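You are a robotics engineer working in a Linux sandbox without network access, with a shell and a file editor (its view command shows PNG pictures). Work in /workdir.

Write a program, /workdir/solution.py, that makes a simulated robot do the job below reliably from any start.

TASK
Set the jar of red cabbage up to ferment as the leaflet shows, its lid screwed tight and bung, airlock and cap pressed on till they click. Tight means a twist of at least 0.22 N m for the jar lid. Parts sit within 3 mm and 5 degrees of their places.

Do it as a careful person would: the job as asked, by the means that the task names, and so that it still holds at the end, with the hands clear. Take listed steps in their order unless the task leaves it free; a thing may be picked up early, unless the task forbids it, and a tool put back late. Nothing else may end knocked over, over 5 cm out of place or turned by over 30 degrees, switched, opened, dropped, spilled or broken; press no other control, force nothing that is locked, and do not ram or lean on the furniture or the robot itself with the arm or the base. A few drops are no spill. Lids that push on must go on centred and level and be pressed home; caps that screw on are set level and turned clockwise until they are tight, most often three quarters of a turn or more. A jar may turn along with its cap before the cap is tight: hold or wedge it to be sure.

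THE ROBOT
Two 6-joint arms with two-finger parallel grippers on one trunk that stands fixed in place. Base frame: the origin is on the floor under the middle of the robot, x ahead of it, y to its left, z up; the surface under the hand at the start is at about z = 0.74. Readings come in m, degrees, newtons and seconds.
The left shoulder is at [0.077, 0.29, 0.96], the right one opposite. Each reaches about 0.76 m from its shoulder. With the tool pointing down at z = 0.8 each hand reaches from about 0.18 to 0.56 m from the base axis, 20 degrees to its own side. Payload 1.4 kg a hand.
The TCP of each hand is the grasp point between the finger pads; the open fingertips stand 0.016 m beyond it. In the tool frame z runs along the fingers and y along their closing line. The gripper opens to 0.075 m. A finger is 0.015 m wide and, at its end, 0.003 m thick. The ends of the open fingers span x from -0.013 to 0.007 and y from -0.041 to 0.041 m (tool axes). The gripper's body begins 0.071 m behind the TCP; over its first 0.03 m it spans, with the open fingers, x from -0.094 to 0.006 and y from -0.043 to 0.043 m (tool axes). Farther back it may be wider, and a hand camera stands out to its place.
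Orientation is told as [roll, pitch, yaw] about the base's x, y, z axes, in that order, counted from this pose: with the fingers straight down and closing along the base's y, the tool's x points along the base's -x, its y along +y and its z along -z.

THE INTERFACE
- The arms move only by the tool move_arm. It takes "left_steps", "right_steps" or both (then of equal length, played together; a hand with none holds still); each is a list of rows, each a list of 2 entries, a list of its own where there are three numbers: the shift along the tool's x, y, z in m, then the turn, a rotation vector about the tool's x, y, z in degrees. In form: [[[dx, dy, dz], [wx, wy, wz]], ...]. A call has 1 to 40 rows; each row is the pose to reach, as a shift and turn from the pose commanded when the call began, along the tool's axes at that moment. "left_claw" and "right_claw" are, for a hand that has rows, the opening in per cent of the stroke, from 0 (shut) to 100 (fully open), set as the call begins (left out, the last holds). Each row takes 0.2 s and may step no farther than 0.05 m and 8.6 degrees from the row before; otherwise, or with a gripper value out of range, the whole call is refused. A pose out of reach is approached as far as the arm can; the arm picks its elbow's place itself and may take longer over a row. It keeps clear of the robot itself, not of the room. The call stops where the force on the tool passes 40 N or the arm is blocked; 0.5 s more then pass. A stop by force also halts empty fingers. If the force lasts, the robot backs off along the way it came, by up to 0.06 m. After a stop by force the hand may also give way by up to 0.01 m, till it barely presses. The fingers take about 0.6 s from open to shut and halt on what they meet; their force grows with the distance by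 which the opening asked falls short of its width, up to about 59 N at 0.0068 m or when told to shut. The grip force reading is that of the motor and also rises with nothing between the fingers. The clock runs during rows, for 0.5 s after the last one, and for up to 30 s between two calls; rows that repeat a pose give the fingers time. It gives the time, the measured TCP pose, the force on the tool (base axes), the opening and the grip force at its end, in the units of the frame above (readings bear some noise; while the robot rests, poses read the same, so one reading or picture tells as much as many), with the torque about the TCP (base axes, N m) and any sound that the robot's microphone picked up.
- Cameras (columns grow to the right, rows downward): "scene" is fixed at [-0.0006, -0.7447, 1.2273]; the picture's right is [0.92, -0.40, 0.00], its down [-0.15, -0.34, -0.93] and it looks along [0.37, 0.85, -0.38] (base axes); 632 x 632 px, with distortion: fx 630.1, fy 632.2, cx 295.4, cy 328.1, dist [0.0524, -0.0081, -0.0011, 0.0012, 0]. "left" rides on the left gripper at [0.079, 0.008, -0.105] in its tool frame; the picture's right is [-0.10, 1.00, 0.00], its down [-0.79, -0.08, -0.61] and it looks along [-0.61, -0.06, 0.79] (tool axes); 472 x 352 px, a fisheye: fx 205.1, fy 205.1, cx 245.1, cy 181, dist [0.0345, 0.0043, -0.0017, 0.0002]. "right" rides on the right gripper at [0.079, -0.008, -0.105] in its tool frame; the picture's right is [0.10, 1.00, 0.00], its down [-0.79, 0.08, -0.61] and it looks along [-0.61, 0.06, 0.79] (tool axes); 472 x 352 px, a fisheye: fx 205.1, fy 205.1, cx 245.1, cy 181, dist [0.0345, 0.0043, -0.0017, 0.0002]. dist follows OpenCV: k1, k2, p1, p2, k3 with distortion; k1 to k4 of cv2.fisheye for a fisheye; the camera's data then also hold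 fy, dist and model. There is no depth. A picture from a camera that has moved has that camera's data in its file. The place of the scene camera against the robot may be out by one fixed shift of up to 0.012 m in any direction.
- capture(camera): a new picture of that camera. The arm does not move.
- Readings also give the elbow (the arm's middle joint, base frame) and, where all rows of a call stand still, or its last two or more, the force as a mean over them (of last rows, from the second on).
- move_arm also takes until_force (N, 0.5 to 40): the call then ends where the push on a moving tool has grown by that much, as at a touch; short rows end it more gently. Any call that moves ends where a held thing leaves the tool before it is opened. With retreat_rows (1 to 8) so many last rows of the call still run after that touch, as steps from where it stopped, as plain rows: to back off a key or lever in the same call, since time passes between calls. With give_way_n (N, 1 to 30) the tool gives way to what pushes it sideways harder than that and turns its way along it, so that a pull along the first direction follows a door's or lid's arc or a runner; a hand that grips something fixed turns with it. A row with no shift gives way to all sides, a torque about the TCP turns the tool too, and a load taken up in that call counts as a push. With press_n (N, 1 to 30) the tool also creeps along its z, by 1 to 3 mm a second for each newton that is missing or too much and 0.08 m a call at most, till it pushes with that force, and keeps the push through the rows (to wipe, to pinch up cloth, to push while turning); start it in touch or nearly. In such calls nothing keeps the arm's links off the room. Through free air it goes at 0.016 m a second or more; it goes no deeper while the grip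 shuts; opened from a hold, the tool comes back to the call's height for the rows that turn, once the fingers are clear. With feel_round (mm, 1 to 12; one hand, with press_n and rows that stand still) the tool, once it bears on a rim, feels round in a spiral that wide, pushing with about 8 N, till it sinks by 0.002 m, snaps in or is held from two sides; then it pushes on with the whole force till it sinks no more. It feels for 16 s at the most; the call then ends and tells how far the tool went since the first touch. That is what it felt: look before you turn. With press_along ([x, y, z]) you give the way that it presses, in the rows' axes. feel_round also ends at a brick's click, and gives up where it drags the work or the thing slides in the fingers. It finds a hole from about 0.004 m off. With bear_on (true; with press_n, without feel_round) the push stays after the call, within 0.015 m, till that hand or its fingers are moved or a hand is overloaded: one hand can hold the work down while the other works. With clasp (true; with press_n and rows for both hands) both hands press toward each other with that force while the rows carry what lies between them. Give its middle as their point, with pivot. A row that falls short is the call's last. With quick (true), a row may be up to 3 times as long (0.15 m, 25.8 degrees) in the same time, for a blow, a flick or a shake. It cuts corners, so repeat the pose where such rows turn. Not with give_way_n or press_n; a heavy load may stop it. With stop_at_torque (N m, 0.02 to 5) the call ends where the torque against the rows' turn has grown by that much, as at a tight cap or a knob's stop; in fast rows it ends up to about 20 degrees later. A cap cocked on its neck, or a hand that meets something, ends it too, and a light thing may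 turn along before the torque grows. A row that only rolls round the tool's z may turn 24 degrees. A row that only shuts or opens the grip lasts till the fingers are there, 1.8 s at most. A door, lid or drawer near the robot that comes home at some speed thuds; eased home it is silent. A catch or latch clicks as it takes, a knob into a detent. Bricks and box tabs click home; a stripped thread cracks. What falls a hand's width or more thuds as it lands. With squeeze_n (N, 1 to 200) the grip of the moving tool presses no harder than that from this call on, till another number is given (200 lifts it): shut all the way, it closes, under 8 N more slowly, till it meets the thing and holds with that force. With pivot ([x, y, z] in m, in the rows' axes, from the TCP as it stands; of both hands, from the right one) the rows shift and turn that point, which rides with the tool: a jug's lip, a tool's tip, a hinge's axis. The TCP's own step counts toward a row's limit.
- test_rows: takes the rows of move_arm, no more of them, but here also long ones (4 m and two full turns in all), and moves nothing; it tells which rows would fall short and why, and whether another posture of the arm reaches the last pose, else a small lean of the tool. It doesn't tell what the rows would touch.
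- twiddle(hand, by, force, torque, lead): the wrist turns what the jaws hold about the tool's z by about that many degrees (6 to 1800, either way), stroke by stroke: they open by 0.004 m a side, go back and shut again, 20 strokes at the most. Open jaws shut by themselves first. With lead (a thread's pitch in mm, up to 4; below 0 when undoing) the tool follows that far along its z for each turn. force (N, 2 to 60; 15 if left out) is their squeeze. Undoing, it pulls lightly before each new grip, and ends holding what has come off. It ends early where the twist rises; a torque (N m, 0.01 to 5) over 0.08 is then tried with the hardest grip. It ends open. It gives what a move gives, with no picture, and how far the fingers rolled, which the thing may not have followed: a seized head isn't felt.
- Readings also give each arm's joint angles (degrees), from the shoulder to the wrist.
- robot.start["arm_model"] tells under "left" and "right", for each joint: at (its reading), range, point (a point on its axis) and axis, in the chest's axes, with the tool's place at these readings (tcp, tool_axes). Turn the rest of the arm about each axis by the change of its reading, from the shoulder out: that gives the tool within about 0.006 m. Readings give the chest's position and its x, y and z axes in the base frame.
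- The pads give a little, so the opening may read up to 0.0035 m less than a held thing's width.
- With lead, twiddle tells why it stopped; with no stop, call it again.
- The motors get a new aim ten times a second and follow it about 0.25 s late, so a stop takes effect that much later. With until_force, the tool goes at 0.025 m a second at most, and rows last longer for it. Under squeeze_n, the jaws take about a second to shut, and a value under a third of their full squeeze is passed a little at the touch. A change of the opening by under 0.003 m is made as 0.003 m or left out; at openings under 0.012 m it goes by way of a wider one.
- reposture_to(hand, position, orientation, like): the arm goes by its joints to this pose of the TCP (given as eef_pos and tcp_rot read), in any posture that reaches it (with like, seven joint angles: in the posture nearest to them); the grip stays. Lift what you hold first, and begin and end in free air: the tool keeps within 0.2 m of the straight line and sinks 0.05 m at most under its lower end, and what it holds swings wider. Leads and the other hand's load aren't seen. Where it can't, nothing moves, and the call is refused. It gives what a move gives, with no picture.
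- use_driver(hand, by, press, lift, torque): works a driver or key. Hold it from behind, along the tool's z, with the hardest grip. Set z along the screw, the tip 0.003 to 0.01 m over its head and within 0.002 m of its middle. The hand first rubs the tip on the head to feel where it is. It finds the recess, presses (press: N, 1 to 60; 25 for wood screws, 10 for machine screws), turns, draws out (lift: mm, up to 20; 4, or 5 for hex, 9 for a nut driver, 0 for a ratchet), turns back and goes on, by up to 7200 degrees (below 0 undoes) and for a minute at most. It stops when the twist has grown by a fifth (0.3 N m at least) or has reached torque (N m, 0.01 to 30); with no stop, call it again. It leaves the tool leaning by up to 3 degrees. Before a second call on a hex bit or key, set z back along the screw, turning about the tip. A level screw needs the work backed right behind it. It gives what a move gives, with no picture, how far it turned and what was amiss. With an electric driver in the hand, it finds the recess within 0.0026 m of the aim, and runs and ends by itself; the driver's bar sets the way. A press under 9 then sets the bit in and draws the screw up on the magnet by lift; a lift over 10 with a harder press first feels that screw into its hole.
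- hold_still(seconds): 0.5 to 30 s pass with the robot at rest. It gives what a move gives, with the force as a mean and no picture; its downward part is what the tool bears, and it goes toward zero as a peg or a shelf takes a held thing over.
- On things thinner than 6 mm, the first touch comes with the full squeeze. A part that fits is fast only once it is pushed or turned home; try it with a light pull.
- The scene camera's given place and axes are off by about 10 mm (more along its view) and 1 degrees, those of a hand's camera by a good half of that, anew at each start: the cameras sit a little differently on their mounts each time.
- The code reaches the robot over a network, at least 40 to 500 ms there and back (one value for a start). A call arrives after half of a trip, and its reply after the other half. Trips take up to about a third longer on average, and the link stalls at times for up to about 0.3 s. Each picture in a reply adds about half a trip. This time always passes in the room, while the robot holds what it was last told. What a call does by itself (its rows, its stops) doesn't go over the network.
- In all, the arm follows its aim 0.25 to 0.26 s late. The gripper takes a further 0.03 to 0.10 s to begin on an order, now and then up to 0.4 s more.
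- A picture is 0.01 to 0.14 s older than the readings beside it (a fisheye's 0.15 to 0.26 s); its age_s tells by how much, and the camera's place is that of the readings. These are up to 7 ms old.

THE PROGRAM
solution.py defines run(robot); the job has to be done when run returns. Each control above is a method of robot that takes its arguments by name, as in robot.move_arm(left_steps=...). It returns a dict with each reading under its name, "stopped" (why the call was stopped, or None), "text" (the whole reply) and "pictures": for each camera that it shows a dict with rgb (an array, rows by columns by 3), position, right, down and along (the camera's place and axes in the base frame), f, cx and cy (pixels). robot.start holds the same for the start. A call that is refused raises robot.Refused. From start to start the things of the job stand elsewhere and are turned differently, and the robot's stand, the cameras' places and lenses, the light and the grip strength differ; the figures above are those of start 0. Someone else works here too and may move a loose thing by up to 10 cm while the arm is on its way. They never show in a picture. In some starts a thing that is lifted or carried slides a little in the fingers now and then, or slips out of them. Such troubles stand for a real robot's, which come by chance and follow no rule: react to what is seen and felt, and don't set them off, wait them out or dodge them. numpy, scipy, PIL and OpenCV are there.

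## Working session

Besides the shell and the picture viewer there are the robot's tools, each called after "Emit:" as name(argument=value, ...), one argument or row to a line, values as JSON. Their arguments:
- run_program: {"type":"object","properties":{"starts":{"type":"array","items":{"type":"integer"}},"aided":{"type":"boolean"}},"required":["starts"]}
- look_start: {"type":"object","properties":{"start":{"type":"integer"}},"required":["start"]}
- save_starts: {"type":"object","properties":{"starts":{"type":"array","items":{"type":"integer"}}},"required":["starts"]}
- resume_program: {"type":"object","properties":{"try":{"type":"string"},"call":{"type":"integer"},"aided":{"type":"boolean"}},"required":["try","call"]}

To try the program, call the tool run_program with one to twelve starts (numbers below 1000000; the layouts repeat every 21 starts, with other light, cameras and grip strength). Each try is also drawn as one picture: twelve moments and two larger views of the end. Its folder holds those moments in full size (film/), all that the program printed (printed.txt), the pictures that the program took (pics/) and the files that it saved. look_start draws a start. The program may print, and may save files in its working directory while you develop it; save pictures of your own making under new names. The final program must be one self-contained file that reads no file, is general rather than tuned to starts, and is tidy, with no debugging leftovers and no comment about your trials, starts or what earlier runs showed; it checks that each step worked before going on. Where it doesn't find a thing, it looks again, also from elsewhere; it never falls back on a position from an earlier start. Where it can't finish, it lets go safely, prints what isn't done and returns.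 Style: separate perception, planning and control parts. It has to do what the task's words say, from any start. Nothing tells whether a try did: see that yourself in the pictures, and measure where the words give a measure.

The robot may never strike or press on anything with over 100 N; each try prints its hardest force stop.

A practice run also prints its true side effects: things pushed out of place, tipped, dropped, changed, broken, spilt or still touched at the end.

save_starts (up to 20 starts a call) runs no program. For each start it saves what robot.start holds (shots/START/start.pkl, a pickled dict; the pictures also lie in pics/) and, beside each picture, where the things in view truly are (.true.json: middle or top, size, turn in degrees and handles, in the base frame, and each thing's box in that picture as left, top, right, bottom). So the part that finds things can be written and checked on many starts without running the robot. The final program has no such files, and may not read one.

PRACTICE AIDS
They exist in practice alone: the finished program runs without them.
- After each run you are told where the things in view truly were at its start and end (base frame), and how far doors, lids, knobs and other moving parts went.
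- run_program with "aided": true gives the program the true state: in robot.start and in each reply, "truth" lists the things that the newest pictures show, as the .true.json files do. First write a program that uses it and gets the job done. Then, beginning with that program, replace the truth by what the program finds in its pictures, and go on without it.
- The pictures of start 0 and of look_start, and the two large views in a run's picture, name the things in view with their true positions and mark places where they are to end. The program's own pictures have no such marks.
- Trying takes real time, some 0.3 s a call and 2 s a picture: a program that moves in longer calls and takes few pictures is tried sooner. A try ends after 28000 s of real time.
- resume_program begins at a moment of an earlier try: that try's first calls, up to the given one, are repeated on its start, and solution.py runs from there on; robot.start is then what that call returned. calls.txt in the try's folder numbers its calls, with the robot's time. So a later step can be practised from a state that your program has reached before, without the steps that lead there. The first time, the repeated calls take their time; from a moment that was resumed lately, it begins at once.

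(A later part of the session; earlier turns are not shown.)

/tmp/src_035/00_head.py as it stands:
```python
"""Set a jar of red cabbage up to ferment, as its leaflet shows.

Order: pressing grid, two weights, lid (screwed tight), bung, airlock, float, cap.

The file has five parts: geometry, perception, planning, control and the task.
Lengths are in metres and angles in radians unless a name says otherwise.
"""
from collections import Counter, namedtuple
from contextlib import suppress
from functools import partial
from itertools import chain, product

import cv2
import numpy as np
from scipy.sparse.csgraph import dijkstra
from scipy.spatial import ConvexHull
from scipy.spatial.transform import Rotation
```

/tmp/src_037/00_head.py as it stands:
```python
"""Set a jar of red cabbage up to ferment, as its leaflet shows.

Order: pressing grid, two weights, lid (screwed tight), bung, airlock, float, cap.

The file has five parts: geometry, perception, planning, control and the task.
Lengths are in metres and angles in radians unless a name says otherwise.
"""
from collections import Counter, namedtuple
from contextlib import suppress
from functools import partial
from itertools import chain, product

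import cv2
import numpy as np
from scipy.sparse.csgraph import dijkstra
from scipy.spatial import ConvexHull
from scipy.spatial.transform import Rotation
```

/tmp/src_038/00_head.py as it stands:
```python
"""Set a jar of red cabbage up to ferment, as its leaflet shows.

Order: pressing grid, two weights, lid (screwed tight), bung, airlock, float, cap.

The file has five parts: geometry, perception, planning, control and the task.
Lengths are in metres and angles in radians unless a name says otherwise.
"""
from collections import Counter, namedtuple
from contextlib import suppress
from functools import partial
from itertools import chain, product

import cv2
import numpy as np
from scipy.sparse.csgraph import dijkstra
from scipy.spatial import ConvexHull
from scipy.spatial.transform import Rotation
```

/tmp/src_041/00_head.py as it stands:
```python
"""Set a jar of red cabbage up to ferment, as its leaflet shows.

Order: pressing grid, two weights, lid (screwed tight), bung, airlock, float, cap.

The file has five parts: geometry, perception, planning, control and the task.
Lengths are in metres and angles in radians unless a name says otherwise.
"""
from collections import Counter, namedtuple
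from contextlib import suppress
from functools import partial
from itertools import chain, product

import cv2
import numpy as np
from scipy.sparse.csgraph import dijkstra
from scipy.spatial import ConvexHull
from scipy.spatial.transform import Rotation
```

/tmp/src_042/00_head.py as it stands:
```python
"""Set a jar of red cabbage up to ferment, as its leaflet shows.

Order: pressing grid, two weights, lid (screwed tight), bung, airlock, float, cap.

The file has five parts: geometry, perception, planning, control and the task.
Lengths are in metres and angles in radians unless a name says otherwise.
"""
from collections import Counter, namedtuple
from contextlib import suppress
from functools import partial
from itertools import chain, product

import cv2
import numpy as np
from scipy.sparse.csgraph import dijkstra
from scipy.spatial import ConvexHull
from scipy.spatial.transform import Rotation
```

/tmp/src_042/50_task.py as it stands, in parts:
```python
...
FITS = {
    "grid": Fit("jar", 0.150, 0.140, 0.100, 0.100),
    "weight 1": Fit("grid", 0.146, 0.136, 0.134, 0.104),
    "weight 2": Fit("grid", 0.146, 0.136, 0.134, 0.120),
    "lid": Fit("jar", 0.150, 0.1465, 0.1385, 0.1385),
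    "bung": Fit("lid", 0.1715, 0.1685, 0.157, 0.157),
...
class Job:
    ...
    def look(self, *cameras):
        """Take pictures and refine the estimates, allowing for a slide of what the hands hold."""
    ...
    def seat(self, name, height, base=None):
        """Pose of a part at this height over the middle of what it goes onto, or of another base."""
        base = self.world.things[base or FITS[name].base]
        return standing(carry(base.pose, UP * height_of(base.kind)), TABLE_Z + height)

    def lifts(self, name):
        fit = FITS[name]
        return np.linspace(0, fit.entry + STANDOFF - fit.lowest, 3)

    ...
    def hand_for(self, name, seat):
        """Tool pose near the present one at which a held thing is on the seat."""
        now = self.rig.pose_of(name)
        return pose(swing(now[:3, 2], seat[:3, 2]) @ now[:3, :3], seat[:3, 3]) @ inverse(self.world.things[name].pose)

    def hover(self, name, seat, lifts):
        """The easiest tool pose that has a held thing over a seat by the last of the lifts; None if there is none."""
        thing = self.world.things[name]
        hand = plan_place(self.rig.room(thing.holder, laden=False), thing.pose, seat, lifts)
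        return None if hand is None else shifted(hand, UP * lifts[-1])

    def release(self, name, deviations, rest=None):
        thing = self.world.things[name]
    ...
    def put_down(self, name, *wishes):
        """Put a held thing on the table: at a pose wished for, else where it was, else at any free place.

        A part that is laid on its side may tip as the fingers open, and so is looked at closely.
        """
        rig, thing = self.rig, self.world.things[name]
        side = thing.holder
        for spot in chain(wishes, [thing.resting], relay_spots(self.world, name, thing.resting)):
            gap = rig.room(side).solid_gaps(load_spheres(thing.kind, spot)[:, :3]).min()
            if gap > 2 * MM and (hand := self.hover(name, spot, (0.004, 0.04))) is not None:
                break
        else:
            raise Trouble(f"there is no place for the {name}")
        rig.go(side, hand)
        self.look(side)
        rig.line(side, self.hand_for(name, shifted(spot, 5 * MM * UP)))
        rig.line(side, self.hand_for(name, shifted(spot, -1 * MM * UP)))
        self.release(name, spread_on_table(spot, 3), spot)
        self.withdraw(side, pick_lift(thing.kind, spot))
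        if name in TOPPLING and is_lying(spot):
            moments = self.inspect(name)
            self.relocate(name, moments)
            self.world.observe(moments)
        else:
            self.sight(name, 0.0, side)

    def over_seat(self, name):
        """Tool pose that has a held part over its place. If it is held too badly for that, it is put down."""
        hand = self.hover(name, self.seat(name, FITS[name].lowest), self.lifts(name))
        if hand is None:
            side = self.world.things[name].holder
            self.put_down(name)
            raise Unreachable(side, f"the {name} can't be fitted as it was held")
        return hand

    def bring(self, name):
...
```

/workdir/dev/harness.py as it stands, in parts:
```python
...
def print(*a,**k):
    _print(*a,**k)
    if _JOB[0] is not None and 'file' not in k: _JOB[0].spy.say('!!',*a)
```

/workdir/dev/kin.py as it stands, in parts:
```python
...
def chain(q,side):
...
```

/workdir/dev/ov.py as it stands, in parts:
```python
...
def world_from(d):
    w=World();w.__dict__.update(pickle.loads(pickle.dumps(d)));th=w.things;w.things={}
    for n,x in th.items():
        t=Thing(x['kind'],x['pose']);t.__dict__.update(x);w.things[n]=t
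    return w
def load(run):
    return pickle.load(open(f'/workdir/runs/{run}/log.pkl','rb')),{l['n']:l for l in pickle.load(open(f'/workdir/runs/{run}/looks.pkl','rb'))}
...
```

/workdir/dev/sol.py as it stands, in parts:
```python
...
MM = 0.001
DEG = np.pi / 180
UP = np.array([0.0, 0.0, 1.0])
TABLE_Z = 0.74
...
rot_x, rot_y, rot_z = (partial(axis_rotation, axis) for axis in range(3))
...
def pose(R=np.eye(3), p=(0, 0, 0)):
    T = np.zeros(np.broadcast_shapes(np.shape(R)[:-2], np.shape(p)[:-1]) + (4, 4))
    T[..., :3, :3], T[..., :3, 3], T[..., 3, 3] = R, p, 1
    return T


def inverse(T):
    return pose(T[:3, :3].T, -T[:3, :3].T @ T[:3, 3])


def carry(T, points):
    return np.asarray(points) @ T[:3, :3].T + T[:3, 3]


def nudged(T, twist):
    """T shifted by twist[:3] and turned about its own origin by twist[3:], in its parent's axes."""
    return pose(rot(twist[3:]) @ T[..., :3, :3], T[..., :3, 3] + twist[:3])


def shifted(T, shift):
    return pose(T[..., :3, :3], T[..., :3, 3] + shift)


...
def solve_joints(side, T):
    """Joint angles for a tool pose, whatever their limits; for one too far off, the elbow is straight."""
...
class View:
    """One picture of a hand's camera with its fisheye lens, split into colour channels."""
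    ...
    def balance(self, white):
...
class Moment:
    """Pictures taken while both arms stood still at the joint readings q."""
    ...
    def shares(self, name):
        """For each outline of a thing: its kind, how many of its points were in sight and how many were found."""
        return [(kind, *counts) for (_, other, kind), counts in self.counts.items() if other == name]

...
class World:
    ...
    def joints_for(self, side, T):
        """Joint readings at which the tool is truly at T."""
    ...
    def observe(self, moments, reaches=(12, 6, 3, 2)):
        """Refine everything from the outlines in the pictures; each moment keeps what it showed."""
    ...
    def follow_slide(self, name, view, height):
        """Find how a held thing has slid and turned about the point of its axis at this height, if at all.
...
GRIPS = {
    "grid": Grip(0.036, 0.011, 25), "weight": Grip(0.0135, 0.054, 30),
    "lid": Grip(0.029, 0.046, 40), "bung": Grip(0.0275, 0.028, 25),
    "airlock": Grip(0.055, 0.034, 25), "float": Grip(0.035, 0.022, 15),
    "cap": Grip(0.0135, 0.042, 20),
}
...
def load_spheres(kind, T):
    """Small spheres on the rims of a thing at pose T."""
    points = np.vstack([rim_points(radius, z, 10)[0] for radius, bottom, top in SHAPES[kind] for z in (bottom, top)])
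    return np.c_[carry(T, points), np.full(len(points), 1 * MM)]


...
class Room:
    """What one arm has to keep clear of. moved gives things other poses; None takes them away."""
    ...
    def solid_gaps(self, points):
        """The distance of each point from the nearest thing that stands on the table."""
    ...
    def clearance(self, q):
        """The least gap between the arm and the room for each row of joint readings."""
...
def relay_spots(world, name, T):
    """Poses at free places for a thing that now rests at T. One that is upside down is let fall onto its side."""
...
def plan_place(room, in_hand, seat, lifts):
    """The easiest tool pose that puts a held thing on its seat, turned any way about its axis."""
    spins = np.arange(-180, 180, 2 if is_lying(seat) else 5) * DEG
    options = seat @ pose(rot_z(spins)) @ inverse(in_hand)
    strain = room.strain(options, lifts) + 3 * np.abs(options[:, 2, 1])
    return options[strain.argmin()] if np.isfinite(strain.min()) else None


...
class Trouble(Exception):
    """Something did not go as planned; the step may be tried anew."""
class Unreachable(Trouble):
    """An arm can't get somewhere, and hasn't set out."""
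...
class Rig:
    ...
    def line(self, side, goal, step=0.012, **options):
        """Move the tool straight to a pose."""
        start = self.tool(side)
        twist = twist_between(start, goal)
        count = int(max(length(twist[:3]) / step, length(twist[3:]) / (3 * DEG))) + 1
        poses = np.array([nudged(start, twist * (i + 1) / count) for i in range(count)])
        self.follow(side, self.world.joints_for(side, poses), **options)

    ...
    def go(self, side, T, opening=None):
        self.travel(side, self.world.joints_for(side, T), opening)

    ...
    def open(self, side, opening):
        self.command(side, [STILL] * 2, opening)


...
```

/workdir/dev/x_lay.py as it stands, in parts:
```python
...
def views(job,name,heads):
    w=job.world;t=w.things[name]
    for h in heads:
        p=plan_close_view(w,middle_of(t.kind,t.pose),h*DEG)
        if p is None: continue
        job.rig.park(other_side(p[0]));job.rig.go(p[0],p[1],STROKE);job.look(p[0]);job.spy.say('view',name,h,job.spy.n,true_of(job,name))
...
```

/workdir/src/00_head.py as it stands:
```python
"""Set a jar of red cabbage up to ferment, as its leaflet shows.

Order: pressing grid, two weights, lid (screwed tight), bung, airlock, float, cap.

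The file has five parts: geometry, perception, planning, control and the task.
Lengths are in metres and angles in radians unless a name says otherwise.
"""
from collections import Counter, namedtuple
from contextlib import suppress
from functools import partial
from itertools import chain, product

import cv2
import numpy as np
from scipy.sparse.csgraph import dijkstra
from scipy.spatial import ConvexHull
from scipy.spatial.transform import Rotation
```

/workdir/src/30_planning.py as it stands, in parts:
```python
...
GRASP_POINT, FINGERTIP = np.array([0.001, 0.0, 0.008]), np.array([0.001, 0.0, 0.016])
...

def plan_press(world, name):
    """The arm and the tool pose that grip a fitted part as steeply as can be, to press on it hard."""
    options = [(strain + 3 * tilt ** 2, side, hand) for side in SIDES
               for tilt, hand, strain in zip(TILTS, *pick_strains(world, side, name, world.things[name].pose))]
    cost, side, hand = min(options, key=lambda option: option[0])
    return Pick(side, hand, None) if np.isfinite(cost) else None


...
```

```bash
cd /workdir; ls runs/042_start852/pics | tail -12; grep -n "===== airlock" -A45 runs/043_start852/trace.txt | cut -c1-220 | head -80; cat dev/mont.py; cat dev/ov.py; cat dev/res.py
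```

```text
386_right.json
386_right.png
405_left.json
405_left.png
406_right.json
406_right.png
409_right.json
409_right.png
411_right.json
411_right.png
416_right.json
416_right.png
497:===== airlock
498--- grasp airlock right
499-#363 t668 move l n23 d[ 338.9  257.  -283.8]  -> p[ 224.6  496.1 1061. ] F[0.5 0.9 0.5] M[-0.01, 0.01, 0.02] w34.1 g0  
500-#364 t672 move r n14 d[  53.  -175.4  227.6] {'right_claw': 58.67} -> p[642.1  -4.7 837.1] F[-3.3 -0.8 -0.1] M[0.02, -0.05, 0.0] w43.9 g0  
501-#365 capture right
502-   seen r.cab:43/140 r.jar:81/99 r.lid:28/78 r.airlock:159/234
503-#366 t675 move r n6 d[30.4 19.1 15.2]  -> p[637.9 -10.8 796.4] F[0.3 0.4 0.8] M[0.0, -0.01, 0.0] w43.9 g0  
504-#367 capture right
505-   seen r.cab:44/173 r.jar:83/97 r.lid:5/48 r.cap:18/21 r.airlock:196/196
506-#368 t677 move r n4 d[12.6  6.1  9.2]  -> p[638.4  -9.8 780.4] F[-1.6 -0.7  1.2] M[-0.02, 0.01, -0.02] w43.9 g0  
507-#369 t679 move r n3 d[0. 0. 0.] {'squeeze_n': 25, 'right_claw': 0.0} -> p[638.7  -9.1 780.4] F[-1.  -0.4  1.1] M[0.01, -0.01, 0.0] w32.5 g26  
508-#370 t681 move r n7 d[-39.6 -21.7 -26.7]  -> p[636.5  -8.8 828.6] F[ 2.6  0.7 -0.7] M[0.03, 0.0, 0.01] w32.5 g26  
509-#371 capture right
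510-   seen r.cab:49/159 r.jar:84/99 r.lid:22/71 r.cap:37/40 r.airlock:115/122
511-   held airlock true[132. -89.  64.] tilt90 est[132.2 -92.3  65.6] tilt91.6 err[ 0.2 -3.3  1.6] inhand [ 1.8  0.  10.4] sd [1.4 0.3 2.1]
512--- put_down airlock
513-#372 t689 move r n30 d[-185.4  181.   156.8]  -> p[423.1 203.5 812.6] F[0.6 0.3 0.3] M[-0.01, -0.02, 0.05] w32.5 g25  
514-#373 capture right
515-   seen r.cab:60/185 r.jar:57/99 r.lid:56/116 r.bung:0/34 r.airlock:108/108
516-   held airlock true[-87. 115.  52.] tilt89 est[-91.  115.8  54.9] tilt90.1 err[-4.   0.8  2.9] inhand [ 1.6  0.  10.4] sd [1.3 0.3 1.9]
517-#374 t692 move r n5 d[25.8 -2.2 20.6]  -> p[422.8 204.7 780.2] F[-0.1  0.1  0.4] M[-0.01, 0.01, 0.0] w32.5 g25  
518-#375 t693 move r n3 d[ 5.  -0.5  3.8]  -> p[423.8 203.8 776.8] F[-1.4 -1.6  4.9] M[-0.18, 0.19, 0.04] w32.5 g25  
519-#376 t695 move r n2 d[0. 0. 0.] {'right_claw': 53.33} -> p[423.1 203.9 775.6] F[-0.9 -1.3  1.5] M[0.0, -0.02, -0.03] w39.5 g0  
520-#377 t697 move r n7 d[-41.1   5.2 -32.7]  -> p[422.8 203.3 824.1] F[ 0.1  0.5 -0.9] M[-0.01, 0.0, -0.03] w39.5 g0  
521-#378 capture right
522-   seen r.cab:58/173 r.jar:78/97 r.lid:60/108 r.bung:0/34 r.airlock:172/210
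523--- grasp airlock left
524-#379 t705 move r n22 d[-187.3 -438.8 -194.9]  -> p[ 576.6 -239.  1042.2] F[-2.3 -0.2 -1.2] M[-0.02, -0.02, -0.03] w39.5 g0  
525-#380 t710 move r n22 d[ 229.3 -245.3 -281.7]  -> p[ 222.8 -496.  1057.9] F[ 0.4 -0.9  0.8] M[-0.01, 0.0, 0.0] w39.5 g0  
526-#381 t715 move l n19 d[ 147.4 -351.5  212.2] {'left_claw': 58.67} -> p[435.1 201.7 817.9] F[-0.8  0.2  0.3] M[-0.01, 0.02, -0.02] w44.2 g0  
527-#382 capture left
528-   seen l.cab:72/154 l.jar:55/91 l.lid:80/128 l.bung:10/28 l.cap:46/47 l.airlock:171/207
529-#383 t717 move l n6 d[-4.7 -0.6 34.8]  -> p[438.2 202.6 783.2] F[-1.1 -0.1  0.2] M[0.02, -0.03, 0.01] w44.2 g0  
530-#384 capture left
531-   seen l.cab:48/147 l.jar:62/94 l.lid:34/50 l.cap:17/19 l.airlock:183/239
532-#385 t720 move l n4 d[-2.4  1.1 17.4]  -> p[440.2 203.8 766. ] F[-0.4 -0.3  0. ] M[0.0, 0.01, -0.01] w44.2 g0  
533-#386 t722 move l n3 d[0. 0. 0.] {'squeeze_n': 25, 'left_claw': 0.0} -> p[441.2 204.  765.3] F[-0.3  0.   1.1] M[0.01, 0.04, 0.01] w33.3 g26  
534-#387 t724 move l n7 d[  2.5  -0.5 -51.4]  -> p[441.  204.5 815.3] F[ 0.1 -0.1 -0.8] M[0.03, -0.04, -0.01] w33.3 g26  
535-#388 capture left
536-   seen l.cab:61/151 l.jar:55/91 l.lid:77/115 l.cap:39/39 l.airlock:186/234
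537-   held airlock true[-86. 118.  66.] tilt90 est[-86.  119.6  66.4] tilt89.4 err[-0.   1.6  0.4] inhand [ 1.6 -0.   8.7] sd [0.6 0.2 1.7]
538--- bring airlock
539-#389 t730 move l n21 d[  40.7  -86.4 -211.7]  -> p[ 449.4  115.9 1029.5] F[ 0.8 -0.3 -0.6] M[0.03, 0.01, 0.02] w33.3 g26  
540-#390 capture left
541-   seen l.bung:37/39 l.airlock:178/238
542-   held airlock true[-65.  35. 284.] tilt2 est[-63.9  36.1 287.6] tilt1.5 err[1.1 1.1 3.6] inhand [1.5 0.1 9. ] sd [0.5 0.2 1.4]
--
627:===== airlock true[  0.   0. 205.] tilt0 est[  0.3   0.  205.4] tilt0.0 err[0.3 0.  0.4]
628-== checkpoint airlock 457
629-===== float
630--- grasp float left
631-#458 t843 move r n22 d[  56.4  -18.1 -501.8]  -> p[ 227.1 -496.1 1058.7] F[ 0.4 -0.4  0.2] M[0.02, -0.05, 0.04] w74.6 g0  
632-#459 t847 move l n17 d[  27.7 -268.3  229.6] {'left_claw': 50.67} -> p[ 459.3 -206.3  809.7] F[-0.8  0.8  0.6] M[0.03, -0.01, 0.01] w39.8 g0  
633-#460 capture left
634-   seen l.float:96/115
635-#461 t849 move l n4 d[15.5  1.9 17.3]  -> p[ 461.9 -205.8  786.2] F[-0.2 -0.4  0.6] M[0.02, 0.02, -0.03] w39.8 g0  
636-#462 capture left
637-   seen l.float:112/126
638-#463 t851 move l n4 d[8.4 0.6 8.5]  -> p[ 463.2 -204.9  773.8] F[-2.1  2.   0.5] M[0.03, 0.01, 0.03] w39.8 g0  
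639-#464 t853 move l n3 d[-0.3 -0.6  0.1]  -> p[ 462.9 -205.1  774.1] F[ 0.2 -0.3  0.1] M[-0.02, -0.02, -0.04] w39.8 g0  
640-#465 t856 move l n3 d[0. 0. 0.] {'squeeze_n': 15, 'left_claw': 0.0} -> p[ 463.2 -205.3  774. ] F[-0.6  0.7  0.2] M[-0.01, 0.05, -0.01] w21.3 g10  
641-#466 t858 move l n6 d[-26.1  -0.5 -24.4]  -> p[ 463.4 -205.   806.7] F[ 0.8 -0.4 -0.9] M[0.0, 0.01, -0.02] w21.3 g11  
642-#467 capture left
643-   slid [-1.6  0.  -1.2] -2.0000000000000018
644-   seen l.float:95/106
645-   held float true[ -52. -291.   51.] tilt0 est[ -54.3 -295.1   54.3] tilt0.5 err[-2.3 -4.1  3.3] inhand [-1.5  0.1  7.3] sd [1.5 0.2 2.9]
646--- bring float
647-#468 t862 move l n17 d[ -24.9  184.6 -372.5]  -> p[ 446.3  114.7 1074.8] F[ 0.6 -0.6  0.6] M[-0.01, 0.0, 0.02] w21.3 g11  
648-#469 capture left
649-   seen l.lid:96/104 l.bung:17/22 l.float:91/108 l.cap:14/18 l.airlock:63/92
650-   held float true[-67.  30. 325.] tilt1 est[-62.8  30.9 325.6] tilt0.1 err[4.2 0.9 0.6] inhand [-1.8  0.1  7.4] sd [1.3 0.2 2.5]
651-#470 t865 move l n6 d[-18.9   0.7  78.3]  -> p[ 507.6   86.1 1034.2] F[-1.2  0.4 -0.8] M[0.02, 0.02, -0.01] w21.3 g11  
652-#471 t870 move r n21 d[191.9 431.6 -86.6] {'right_claw': 100.0} -> p[ 420.5  -58.7 1093.6] F[0.2 0.4 0.4] M[-0.01, 0.02, -0.04] w74.6 g0  
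653-#472 capture left
654-#473 capture right
655-   seen l.lid:67/70 l.bung:23/29 l.float:95/108 l.airlock:79/123 r.cab:47/82 r.jar:8/47 r.lid:97/131 r.bung:12/18 r.float:6/23 r.airlock:64/80
656-   held float true[ -6.   2. 284.] tilt0 est[ -4.    2.  284.4] tilt0.4 err[2.  0.  0.4] inhand [-1.   0.1  6.2] sd [0.6 0.1 1. ]
657--- enter float
658-#474 t873 move l n4 d[10.   0.4 14.1]  -> p[ 511.7   84.1 1017.9] F[-0.4 -0.2  0.5] M[0.01, 0.03, -0.03] w21.3 g11  
659-#475 capture left
import sys,glob,cv2,numpy as np
# mont.py run cols scale crop(x0,y0,x1,y1 or -) n1 n2 ...
run,cols,sc,crop=sys.argv[1],int(sys.argv[2]),float(sys.argv[3]),sys.argv[4]
import pickle
log=pickle.load(open(f'/workdir/runs/{run}/log.pkl','rb'))
ims=[]
for n in sys.argv[5:]:
    for cam,p in log[int(n)][2]['pictures'].items():
        im=p['rgb'][...,::-1].copy()
        if crop!='-' and cam!='scene':
            x0,y0,x1,y1=map(int,crop.split(','));im=im[y0:y1,x0:x1]
        im=cv2.resize(im,None,fx=sc,fy=sc,interpolation=cv2.INTER_CUBIC)
        if ims and im.shape!=ims[0].shape: im=cv2.resize(im,ims[0].shape[1::-1],interpolation=cv2.INTER_AREA)
        cv2.putText(im,f'{n} {cam}',(4,14),0,0.5,(0,255,255),1);ims.append(im)
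while len(ims)%cols: ims.append(ims[0]*0)
cv2.imwrite('/workdir/pics/m.png',np.vstack([np.hstack(ims[i:i+cols]) for i in range(0,len(ims),cols)]))
import sys,pickle
sys.path.insert(0,'/workdir/dev')
from sol import *
np.set_printoptions(precision=2,suppress=True,linewidth=190)
def world_from(d):
    w=World();w.__dict__.update(pickle.loads(pickle.dumps(d)));th=w.things;w.things={}
    for n,x in th.items():
        t=Thing(x['kind'],x['pose']);t.__dict__.update(x);w.things[n]=t
    return w
def load(run):
    return pickle.load(open(f'/workdir/runs/{run}/log.pkl','rb')),{l['n']:l for l in pickle.load(open(f'/workdir/runs/{run}/looks.pkl','rb'))}
def moment(log,l,when='after'):
    w=world_from(l[when]);views={}
    for k,c in enumerate(l['cams'][::-1]):
        v=View(log[l['n']-k][2]['pictures'][c]);v.balance(l['white'][c]);views[c]=v
    m=Moment(l['q'],views);w.aim_views(m);return w,m
def canvas(v,sc): return cv2.resize(v.rgb[...,::-1],None,fx=sc,fy=sc,interpolation=cv2.INTER_CUBIC)
def dots(im,px,sc,col):
    for p in px:
        p=((p+0.5)*sc-0.5)
        if 0<=p[0]<im.shape[1]-1 and 0<=p[1]<im.shape[0]-1: im[int(round(p[1])),int(round(p[0]))]=col
if __name__=='__main__':
    run,sc,crop,cols=sys.argv[1],int(sys.argv[2]),list(map(int,sys.argv[3].split(','))),int(sys.argv[4]);log,looks=load(run);ims=[]
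    for n in sys.argv[5:]:
        w,m=moment(log,looks[int(n)])
        for c,v in m.views.items():
            im=canvas(v,sc)
            for name,t in w.things.items():
                T=inverse(v.pose)@w.pose_of(name,m.q)
                for k in w.things[name].looks:
                    dots(im,outline(v,SHAPES[k],T)[1],sc,(0,255,255))
                if name=='jar':
                    for r,z in((0.043,.15),(0.048,.15)): dots(im,v.pixels_of(carry(T,rim_points(r,z,90)[0])),sc,(0,0,255))
            im=im[crop[1]*sc:crop[3]*sc,crop[0]*sc:crop[2]*sc].copy();cv2.putText(im,f'{n} {c}',(4,14),0,0.5,(0,255,255),1);ims.append(im)
    while len(ims)%cols: ims.append(ims[0]*0)
    cv2.imwrite('/workdir/pics/m.png',np.vstack([np.hstack(ims[i:i+cols]) for i in range(0,len(ims),cols)]))
def steps(job):
    for name in PARTS[PARTS.index(FROM):]:
        job.spy.say('=====',name)
        job.complete(name);job.spy.say('=====',compare(job,name));checkpoint(job,name.replace(' ',''))
    job.finish()
def run(robot): guarded(restore(robot,STATE),steps)
```

```bash
cd /workdir; cat runs/042_start852/pics/416_right.json; echo; python3 - <<'E'
import cv2,pickle,numpy as np
log=pickle.load(open('runs/043_start852/log.pkl','rb'))
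a=[cv2.imread(f'runs/042_start852/pics/{n}_right.png') for n in (409,411,416)]
b=[log[n][2]['pictures']['right']['rgb'][...,::-1] for n in (365,367,371)]
cv2.imwrite('pics/m.png',np.vstack([np.hstack(a),np.hstack(b)]))
E
```

```text
{"position": [0.6651, -0.1407, 0.8282], "right": [-0.8597, -0.1429, -0.4904], "down": [-0.4796, -0.1045, 0.8713], "along": [-0.1757, 0.9842, 0.0213], "f": 205.1, "cx": 245.1, "cy": 181.0, "fy": 205.1, "dist": [0.0345, 0.0043, -0.0017, 0.0002], "model": "fisheye", "age_s": 0.2}
```

View /workdir/pics/m.png

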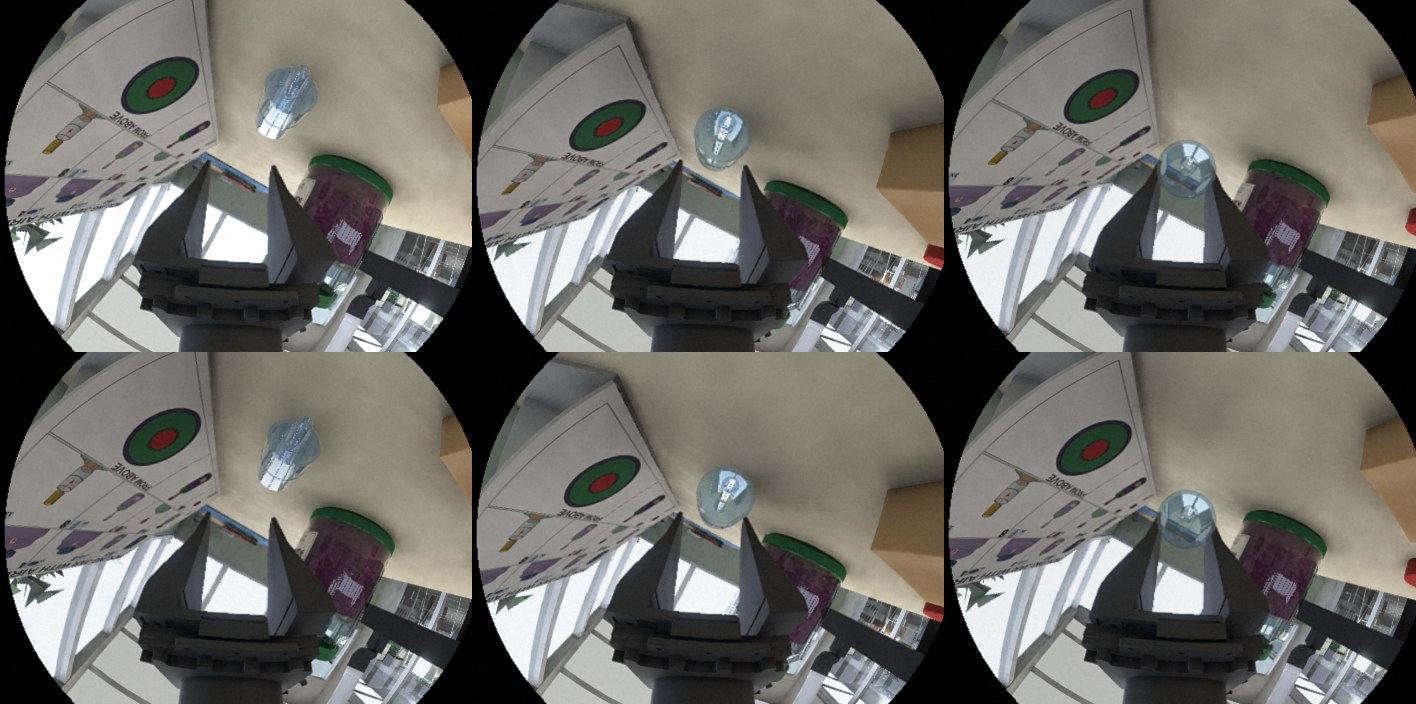

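```bash
cd /workdir; cat > /tmp/r852.py <<'E'
import sys,json;sys.path.insert(0,'/workdir/dev')
from ov import *
log,looks=load('043_start852')
st=pickle.load(open('/workdir/runs/043_start852/state_bung.pkl','rb'))
def pic(n):
    d=json.load(open(f'/workdir/runs/042_start852/pics/{n}_right.json'));d['rgb']=cv2.imread(f'/workdir/runs/042_start852/pics/{n}_right.png')[...,::-1].copy();return d
def mom(n,l):
    v=View(pic(n));v.balance(l['white']['right'])
    T=v.given_pose@inverse(st['rig']['given_mounts']['right']);q=dict(l['q']);q['right']=solve_joints('right',T)
    return Moment(q,{'right':v})
def places(w,q,name='airlock'):
    t=w.things[name];out=[]
    for spot in chain([t.resting],relay_spots(w,name,t.resting)):
        room=Room(w,'right',0.0325,q,laden=False)
        gap=room.solid_gaps(load_spheres(t.kind,spot)[:,:3]).min()
        out.append('x' if gap<2*MM else 'o' if plan_place(room,t.pose,spot,(0.004,0.04)) is not None else '.')
    return ''.join(out)
if __name__=='__main__':
    l=looks[365];w=world_from(l['before'])
    for n in (409,411):
        m=mom(n,l);w.observe([m]);print(n,m.shares('airlock'),w.things['airlock'].pose[:3,2:].T)
    q=looks[371]['q']
    w2=world_from(looks[371]['before']);print('043 before',w2.things['airlock'].pose[:3,2:].T,places(w2,q))
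    w2=world_from(looks[371]['after']);print('043 after',w2.things['airlock'].pose[:3,2:].T,places(w2,q))
    w=world_from(looks[371]['before']);m=mom(416,l)
    w.follow_slide('airlock',m.views['right'],GRIPS['airlock'].height);print('slide',w.things['airlock'].pose[:3,2:].T)
    w.observe([m]);print('042',w.things['airlock'].pose[:3,2:].T,carry(w.things['airlock'].pose,UP*.055)*1000,places(w,m.q))
    T0=w2.things['airlock'].pose
    for d in (-4,-2,2,4,6):
        w2.things['airlock'].pose=shifted(T0,[0,0,-d*MM]);print('deeper',d,places(w2,q))
    for d in (-8,-4,4,8):
        w2.things['airlock'].pose=nudged(T0,np.r_[np.cross(.055*T0[:3,2],[0,d*DEG,0]),0,d*DEG,0]);print('turn',d,places(w2,q))
E
python3 /tmp/r852.py
```

```text
409 [('airlock', np.int64(236), np.int64(164))] [[-0.11  0.99 -0.  ]
 [ 0.65 -0.06  0.76]]
411 [('airlock', np.int64(208), np.int64(204))] [[-0.11  0.99 -0.  ]
 [ 0.65 -0.06  0.76]]
043 before [[-0.64  0.    0.77]
 [ 0.04 -0.   -0.03]] o.............oooo..............ooooo.ooooo.ooooo
043 after [[-0.63  0.    0.78]
 [ 0.04 -0.   -0.03]] o.............oooo..............ooooo.ooooo.ooooo
slide [[-0.61  0.    0.79]
 [ 0.03 -0.   -0.03]]
042 [[-0.61 -0.    0.79]
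 [ 0.03  0.   -0.03]] [ 1.47  0.02 10.06] o.............oooo..............ooooo.ooooo.ooooo
deeper -4 o.o...........oooo..............ooooo.ooooo.ooooo
deeper -2 o.............oooo..............ooooo.ooooo.ooooo
deeper 2 o.............oooo..............ooooo.ooooo.ooooo
deeper 4 o.............oooo..............ooooo.ooooo.ooooo
deeper 6 o.............oooo..............ooooo.ooooo.ooooo
turn -8 o............oooo...............ooooo.ooooo.ooooo
turn -4 o.o..........oooo...............ooooo.ooooo.ooooo
turn 4 .................................................
turn 8 .................................................
```

```bash
cd /workdir; python3 - <<'E'
import sys
sys.path.insert(0,'/tmp'); from ed import sub
sub('30_planning.py','''def plan_press(world, name):''','''def plan_put_down(room, name, spots):
    """The first of the spots that a held thing can be put on, and the tool pose at which it meets the table there.

    If the hand has no room to put it down square on any of them, it comes down a little askew.
    """
    thing = room.world.things[name]
    spots = [spot for spot in spots if room.solid_gaps(load_spheres(thing.kind, spot)[:, :3]).min() > 2 * MM]
    for askew, spot in product(np.array([0, 4, -4, 9, -9, 15, -15]) * DEG, spots):
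        turn = pose(rot_y(askew), GRASP_POINT - rot_y(askew) @ GRASP_POINT)
        if (hand := plan_place(room, turn @ thing.pose, spot, (0.004, 0.04))) is not None:
            square, touching = (load_spheres(thing.kind, T)[:, 2].min() for T in (spot, hand @ thing.pose))
            return spot, shifted(hand, max(square - touching, 0) * UP)
    return None


def plan_press(world, name):''')
sub('50_task.py','''    def hover(self, name, seat, lifts):
        """The easiest tool pose that has a held thing over a seat by the last of the lifts; None if there is none."""
        thing = self.world.things[name]
        hand = plan_place(self.rig.room(thing.holder, laden=False), thing.pose, seat, lifts)
        return None if hand is None else shifted(hand, UP * lifts[-1])

''','')
sub('50_task.py','''        for spot in chain(wishes, [thing.resting], relay_spots(self.world, name, thing.resting)):
            gap = rig.room(side).solid_gaps(load_spheres(thing.kind, spot)[:, :3]).min()
            if gap > 2 * MM and (hand := self.hover(name, spot, (0.004, 0.04))) is not None:
                break
        else:
            raise Trouble(f"there is no place for the {name}")
        rig.go(side, hand)
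        self.look(side)
        rig.line(side, self.hand_for(name, shifted(spot, 5 * MM * UP)))
        rig.line(side, self.hand_for(name, shifted(spot, -1 * MM * UP)))
''','''        spots = [*wishes, thing.resting, *relay_spots(self.world, name, thing.resting)]
        plan = plan_put_down(rig.room(side, laden=False), name, spots)
        if plan is None:
            raise Trouble(f"there is no place for the {name}")
        spot, hand = plan
        touching = hand @ thing.pose
        rig.go(side, shifted(hand, 0.04 * UP))
        self.look(side)
        for height in (5 * MM, -1 * MM):
            rig.line(side, self.hand_for(name, shifted(touching, height * UP)))
''')
sub('50_task.py','''        hand = self.hover(name, self.seat(name, FITS[name].lowest), self.lifts(name))
        if hand is None:
            side = self.world.things[name].holder
            self.put_down(name)
            raise Unreachable(side, f"the {name} can't be fitted as it was held")
        return hand
''','''        thing, lifts = self.world.things[name], self.lifts(name)
        side = thing.holder
        hand = plan_place(self.rig.room(side, laden=False), thing.pose, self.seat(name, FITS[name].lowest), lifts)
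        if hand is None:
            self.put_down(name)
            raise Unreachable(side, f"the {name} can't be fitted as it was held")
        return shifted(hand, lifts[-1] * UP)
''')
E
grep -n "chain" src/*.py | grep -v arm_chain; sed -n 1,80p src/20_vision.py | grep -n "def rim_points" -A10; grep -n "def rim_points" -A10 src/20_vision.py
```

```text
src/00_head.py:11:from itertools import chain, product
115:def rim_points(radius, z, count):
116-    a = np.arange(count) * 2 * np.pi / count
117-    points = np.c_[radius * np.cos(a), radius * np.sin(a), np.full(count, z)]
118-    return points, np.c_[-np.sin(a), np.cos(a), np.zeros(count)]
119-
120-
121-def outline(view, shape, T):
122-    """Points on the silhouette of a shape at pose T in the camera: own axes, pixels, outward normals."""
123-    eye = inverse(T)[:3, 3]
124-    distance, aside = np.linalg.norm(eye), np.hypot(eye[0], eye[1])
125-    density = view.focal[0] / distance / 1.5
```

```bash
cd /workdir; sed -i 's/from itertools import chain, product/from itertools import product/' src/00_head.py; python3 dev/build.py; cat > /tmp/r852b.py <<'E'
exec(open('/tmp/r852.py').read().split("if __name__")[0])
import time
q=looks[371]['q'];w=world_from(looks[371]['after']);t=w.things['airlock'];T0=t.pose
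for d in (-12,-8,0,4,8,12,16):
    t.pose=nudged(T0,np.r_[np.cross(.055*T0[:3,2],[0,d*DEG,0]),0,d*DEG,0]);t0=time.time()
    p=plan_put_down(Room(w,'right',0.0325,q,laden=False),'airlock',list(relay_spots(w,'airlock',t.resting)))
    if p is None: print(d,None);continue
    spot,hand=p;T=hand@t.pose
    print(d,spot[:3,3],'lean',np.arcsin(T[2,2])/DEG,'low',load_spheres('airlock',T)[:,2].min()-TABLE_Z,'gap',Room(w,'right',0.0325,q,laden=False).clearance(w.joints_for('right',hand))*1000,'%.1fs'%(time.time()-t0))
E
python3 /tmp/r852b.py
python3 - <<'E'
import pickle
log=pickle.load(open('/workdir/runs/043_start852/log.pkl','rb'))
for t in log[473][2]['truth']: print(t)
E
ls runs | sed 's/_start.*//' | uniq -c | tail -22; du -sh runs
```

```text
-12 [0.44 0.27 0.76] lean 8.101258555866522e-15 low 1.0355940675332853e-05 gap [-1.93] 0.0s
-8 [0.44 0.27 0.76] lean 9.664475093423747e-15 low 0.00037149078752529707 gap [-3.13] 0.0s
0 [0.43 0.25 0.76] lean -1.4436136762178897e-16 low 0.0005049726533080667 gap [0.4] 0.1s
4 [0.43 0.25 0.76] lean -3.5947731160292524 low 0.0 gap [1.46] 0.3s
8 [0.43 0.25 0.76] lean -8.083014430652742 low 0.0 gap [5.67] 0.6s
12 [0.44 0.22 0.76] lean -8.99999961245524 low 0.0 gap [0.59] 0.6s
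16 [0.43 0.25 0.76] lean -13.677088401745417 low 0.0 gap [3.4] 0.9s
{'name': 'pickling jar', 'centre': [0.511, 0.078, 0.815], 'size': [0.113, 0.113, 0.15], 'yaw': 105.0, 'tilt': 0, 'foot_top_z': [0.74, 0.89]}
{'name': 'pressing grid', 'centre': [0.511, 0.078, 0.863], 'size': [0.08, 0.08, 0.046], 'yaw': -24.0, 'tilt': 0, 'foot_top_z': [0.84, 0.886]}
{'name': 'pickle weight', 'centre': [0.511, 0.077, 0.852], 'size': [0.054, 0.054, 0.016], 'yaw': -67.0, 'tilt': 0, 'foot_top_z': [0.844, 0.86]}
{'name': 'pickle weight', 'centre': [0.511, 0.079, 0.868], 'size': [0.054, 0.054, 0.016], 'yaw': -10.0, 'tilt': 0, 'foot_top_z': [0.86, 0.876]}
{'name': 'airlock float', 'centre': [0.505, 0.08, 1.024], 'size': [0.022, 0.022, 0.036], 'yaw': -76.0, 'tilt': 0, 'foot_top_z': [1.006, 1.042]}
{'name': 'jar lid', 'centre': [0.511, 0.078, 0.895], 'size': [0.104, 0.104, 0.033], 'yaw': 118.0, 'tilt': 0, 'foot_top_z': [0.878, 0.911]}
{'name': 'rubber bung', 'centre': [0.511, 0.078, 0.912], 'size': [0.028, 0.028, 0.03], 'yaw': 142.0, 'tilt': 0, 'foot_top_z': [0.897, 0.927]}
{'name': 'airlock', 'centre': [0.511, 0.078, 0.945], 'size': [0.034, 0.034, 0.08], 'yaw': 171.0, 'tilt': 0, 'foot_top_z': [0.905, 0.985]}
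{'name': 'airlock cap', 'centre': [0.447, -0.079, 0.748], 'size': [0.042, 0.042, 0.016], 'yaw': 27.0, 'tilt': 0, 'foot_top_z': [0.74, 0.756]}
{'name': 'airlock stand', 'centre': [0.575, -0.13, 0.752], 'size': [0.07, 0.06, 0.024], 'yaw': -90.0, 'tilt': 0, 'foot_top_z': [0.74, 0.764]}
{'name': 'leaflet', 'centre': [0.798, 0.15, 0.873], 'size': [0.42, 0.193, 0.265], 'yaw': -86.0, 'tilt': 0, 'foot_top_z': [0.74, 1.005]}
      4 022
      1 023
      1 024
      6 025
      2 026
      1 027
      6 028
      1 029
      1 030
      1 031
      1 032
      1 033
     12 034
     12 035
     12 036
      1 037
     12 038
      1 039
      1 040
     12 041
     12 042
      3 043
13G	runs
```

```bash
cd /workdir; grep -n "enter float" -A40 runs/043_start852/trace.txt | cut -c1-200 | head -60; grep -n "enter weight 2" -A40 runs/043_start918/trace.txt | cut -c1-200 | head -60
```

```text
657:-- enter float
658-#474 t873 move l n4 d[10.   0.4 14.1]  -> p[ 511.7   84.1 1017.9] F[-0.4 -0.2  0.5] M[0.01, 0.03, -0.03] w21.3 g11  
659-#475 capture left
660-#476 capture right
661-   seen l.lid:76/79 l.bung:24/30 l.float:98/108 l.airlock:78/116 r.cab:43/80 r.jar:9/47 r.lid:98/131 r.bung:11/18 r.float:22/31 r.airlock:64/71
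662-   held float true[ -2.   0. 268.] tilt0 est[ -0.6   0.3 268.3] tilt0.3 err[1.4 0.3 0.3] inhand [-0.6  0.1  5.6] sd [0.4 0.1 0.7]
663-#477 t876 move l n3 d[-0.2  0.   1. ]  -> p[ 512.8   83.2 1018.1] F[-1.7  0.9 -0.5] M[-0.01, 0.04, 0.01] w21.3 g10  
664-#478 capture left
665-#479 capture right
666-   seen l.lid:75/79 l.bung:25/32 l.float:96/107 l.airlock:76/116 r.cab:40/81 r.jar:8/47 r.lid:100/131 r.bung:11/19 r.float:19/26 r.airlock:64/71
667-   held float true[  0.  -1. 267.] tilt0 est[  0.4  -0.3 267.8] tilt0.2 err[0.4 0.7 0.8] inhand [-0.5  0.1  5.4] sd [0.4 0.1 0.6]
668-#480 t879 move l n8 d[11.5  0.3 10.9]  -> p[ 512.1   83.2 1002.4] F[ 0.3 -0.4  0.4] M[0.01, 0.0, -0.01] w21.3 g11  
669-#481 capture left
670-#482 capture right
671-   seen l.lid:88/96 l.bung:29/35 l.float:43/53 l.cap:17/22 l.airlock:72/127 r.cab:53/81 r.jar:8/48 r.lid:99/131 r.bung:11/19 r.airlock:55/71
672-   held float true[ -1.   0. 252.] tilt0 est[  0.1  -0.1 252.2] tilt0.8 err[ 1.1 -0.1  0.2] inhand [-0.5  0.1  5.5] sd [0.5 0.2 0.7]
673-#483 t882 move l n4 d[6.3 0.2 6.3]  -> p[512.7  83.2 992.6] F[ 1.  -0.8  0.8] M[-0.01, 0.02, 0.0] w21.3 g11  
674-#484 t884 move l n3 d[-0.5  0.   0.1]  -> p[513.7  82.5 992.5] F[ 1.4 -1.   0.7] M[-0.01, 0.02, 0.01] w21.3 g11  
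675-#485 t885 move l n3 d[-0.   0.1 -0.5]  -> p[513.4  83.  993. ] F[ 1.7 -0.7  0.1] M[0.0, 0.0, -0.01] w21.3 g11  
676-#486 capture left
677-#487 capture right
678-   seen l.lid:94/105 l.bung:32/39 l.float:27/35 l.cap:20/24 l.airlock:93/135 r.cab:48/80 r.jar:8/48 r.lid:102/131 r.bung:11/19 r.airlock:59/68
679-   held float true[  0.  -1. 242.] tilt1 est[  1.6  -0.8 242.7] tilt0.1 err[1.6 0.2 0.7] inhand [-0.5  0.1  5.5] sd [0.6 0.2 0.8]
680-#488 t888 move l n2 d[0. 0. 0.] {'left_claw': 37.33} -> p[513.4  82.9 992.8] F[ 0.1 -0.1 -0. ] M[-0.04, -0.03, 0.0] w28.3 g0  
681-#489 t890 move l n6 d[-29.5  -0.8 -26.5]  -> p[ 513.4   83.  1034. ] F[-1.   0.4 -0.7] M[-0.04, 0.0, 0.02] w28.3 g0  
682-#490 capture left
683-#491 capture right
684-   seen l.lid:58/60 l.bung:23/30 l.float:10/102 l.airlock:80/128 r.cab:48/81 r.jar:8/48 r.lid:100/131 r.bung:11/19 r.float:31/55 r.airlock:65/80
685-   check float true[  0.  -1. 216.] tilt0 est[  0.6   0.2 216.8] tilt0.0 err[0.6 1.2 0.8] [('sunk float', np.int64(102), np.int64(10)), ('sunk float', np.int64(55), np.int64(31))]
686-===== float true[  0.  -1. 216.] tilt0 est[  0.4   0.  216.2] tilt0.0 err[0.4 1.  0.2]
687-== checkpoint float 491
688-===== cap
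689--- grasp cap left
690-#492 t896 move r n21 d[ 314.9  -35.2 -361.1]  -> p[ 225.8 -496.5 1060.5] F[ 0.3 -0.5  0.3] M[-0.04, -0.02, 0.03] w74.6 g0  
691-#493 t900 move l n15 d[ 177.7 -161.6  168.4] {'left_claw': 77.33} -> p[450.8 -71.9 793.9] F[-1.   1.   0.3] M[-0.02, 0.01, 0.01] w58.5 g0  
692-#494 capture left
693-   seen l.cab:19/44 l.jar:22/33 l.lid:4/47 l.cap:136/136
694-#495 t902 move l n5 d[14.5 -1.3 22.1]  -> p[447.9 -70.6 766.2] F[-0.8  0.9  1.1] M[0.02, 0.02, 0.02] w58.5 g0  
695-#496 capture left
696-   seen l.cab:1/56 l.jar:20/29 l.cap:79/151
697-#497 t904 move l n3 d[ 5.5 -1.  10.5]  -> p[447.5 -72.1 755.2] F[0.4 0.1 0.8] M[0.06, 0.03, 0.02] w58.5 g0  
169:-- enter weight 2
170-#108 t191 move l n4 d[ 6.3 -0.7 16.4]  -> p[513.4 228.1 906.2] F[ 0.4 -0.1 -0.3] M[0.02, 0.01, -0.01] w52.7 g28  
171-#109 capture left
172-#110 capture right
173-   seen l.cab:75/167 l.jar:36/86 l.grid:138/181 l.w1:72/104 l.w2:97/116 l.bung:48/50 l.float:53/53 l.airlock:65/72 r.cab:40/115 r.jar:49/87 r.grid:0/164 r.w1:49/55 r.w2:67/69 r.lid:91/91 r.bung:15
174-   held weight 2 true[ -2.   1. 159.] tilt0 est[ -1.2   0.7 160. ] tilt0.1 err[ 0.8 -0.3  1. ] inhand [ 1.4 -0.1  8.1] sd [0.4 0.1 0.5]
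175-#111 t193 move l n3 d[ 0.6 -0.5  0.8]  -> p[513.1 228.3 903.7] F[ 0.  -0.1 -0.3] M[-0.01, -0.01, -0.04] w52.7 g29  
176-#112 t194 move l n3 d[-0.1 -0.3 -0.5]  -> p[513.2 228.2 903.8] F[-0.8  0.3 -0.9] M[0.02, -0.01, 0.03] w52.7 g28  
177-#113 t196 move l n3 d[-0.  -0.3 -0.4]  -> p[513.2 228.2 903.8] F[-0.4  0.3 -1.2] M[0.02, 0.02, 0.03] w52.7 g28  
178-#114 t197 move l n3 d[-0.  -0.3 -0.4]  -> p[514.  227.2 905. ] F[ 0.2  0.3 -0.9] M[-0.01, 0.04, -0.03] w52.7 g28  
179-#115 t198 move l n3 d[ 0.6  0.1 -0. ]  -> p[512.8 227.6 904.3] F[ 1.7 -0.5 -0.6] M[-0.01, 0.0, 0.0] w52.7 g28  
180-#116 capture left
181-#117 capture right
182-   seen l.cab:80/164 l.jar:38/87 l.grid:135/176 l.w1:83/102 l.w2:98/109 l.bung:48/50 l.float:53/53 l.airlock:66/72 r.cab:47/115 r.jar:47/87 r.grid:0/163 r.w1:48/56 r.w2:67/70 r.lid:89/91 r.bung:15
183-   held weight 2 true[ -2.   0. 157.] tilt0 est[ -2.    0.1 157.8] tilt0.3 err[0.  0.1 0.8] inhand [ 1.3 -0.1  8. ] sd [0.3 0.1 0.5]
184-#118 t202 move l n8 d[ 5.4  0.1 14.4]  -> p[513.  227.9 890.9] F[-1.   0.2 -0.5] M[0.05, -0.01, -0.04] w52.7 g28  
185-#119 capture left
186-#120 capture right
187-   seen l.cab:57/163 l.jar:39/86 l.grid:121/156 l.w1:78/94 l.w2:79/94 l.bung:51/52 l.float:55/55 l.airlock:67/75 r.cab:45/115 r.jar:49/87 r.grid:0/148 r.w1:20/38 r.w2:43/47 r.lid:90/91 r.bung:15/1
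188-   held weight 2 true[ -2.  -1. 144.] tilt0 est[ -1.5  -0.8 144.4] tilt0.5 err[0.5 0.2 0.4] inhand [ 1.4 -0.1  8. ] sd [0.4 0.1 0.5]
189-#121 t204 move l n5 d[ 5.1  1.1 12.9]  -> p[513.  228.7 875.9] F[-0.5  0.3 -0.7] M[0.04, 0.02, 0.01] w52.7 g28  
190-#122 t206 move l n3 d[-2.5  0.2  0.8]  -> p[514.6 228.2 876.5] F[-2.6  0.4 -1. ] M[-0.01, -0.03, 0.04] w52.7 g28  
191-#123 t207 move l n3 d[-0.4  0.3  0.3]  -> p[514.8 228.5 876.3] F[-2.1  0.3 -0.9] M[0.01, -0.04, 0.01] w52.7 g28  
192-#124 t208 move l n3 d[-0.4  0.1  0.2]  -> p[515.1 228.4 875.8] F[ 1.1 -0.  -0.3] M[0.01, 0.0, 0.04] w52.7 g29  
193-#125 t210 move l n3 d[-0.3  0.1 -0.1]  -> p[515.6 228.2 876.2] F[-2.   0.5 -1.2] M[-0.02, -0.02, -0.01] w52.7 g29  
194-#126 capture left
195-#127 capture right
196-   seen l.cab:71/166 l.jar:42/85 l.grid:125/171 l.w1:68/78 l.w2:46/60 l.bung:54/55 l.float:55/57 l.airlock:68/73 r.cab:42/112 r.jar:49/87 r.grid:0/143 r.w1:22/24 r.w2:28/29 r.lid:88/91 r.bung:15/1
197-   held weight 2 true[  0.   0. 129.] tilt1 est[  0.7   0.1 128.9] tilt0.3 err[ 0.7  0.1 -0.1] inhand [ 1.3 -0.2  8.1] sd [0.4 0.2 0.5]
198-#128 t212 move l n2 d[0. 0. 0.] {'left_claw': 80.0} -> p[516.5 228.4 876.2] F[ 0.2 -0.1 -0.1] M[-0.02, -0.01, 0.01] w59.6 g0  
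199-#129 t214 move l n6 d[-15.1   0.3 -36.9]  -> p[519.2 228.4 914.5] F[-0.1  0.  -0.5] M[-0.01, -0.05, 0.0] w59.6 g0  
200-#130 capture left
201-#131 capture right
202-   seen l.cab:44/155 l.jar:33/86 l.grid:160/203 l.w1:17/65 l.w2:59/82 l.bung:48/49 l.float:51/51 l.airlock:63/68 r.cab:44/115 r.jar:48/87 r.grid:2/166 r.w1:22/23 r.w2:39/53 r.lid:91/91 r.bung:15/1
203-   check weight 2 true[  0.   0. 128.] tilt0 est[  0.3  -0.1 128.5] tilt0.4 err[ 0.3 -0.1  0.5] [('weight', np.int64(82), np.int64(59)), ('weight', np.int64(53), np.int64(39))]
204-===== weight 2 true[  0.   0. 128.] tilt0 est[ -1.   -0.1 127.9] tilt0.0 err[-1.  -0.1 -0.1]
205-== checkpoint weight2 131
206-===== lid
207--- grasp lid left
208-#132 t221 move r n29 d[ 340.8   23.5 -513.1]  -> p[ 225. -496. 1058.] F[ 0.7 -1.2  0.9] M[-0.01, -0.02, 0.03] w75.0 g0  
209-#133 t225 move l n16 d[178.4 218.2  46.7] {'left_claw': 82.67} -> p[414.  472.2 809.7] F[-0.2 -0.1  0.3] M[0.02, 0.01, 0.01] w62.6 g0  
```

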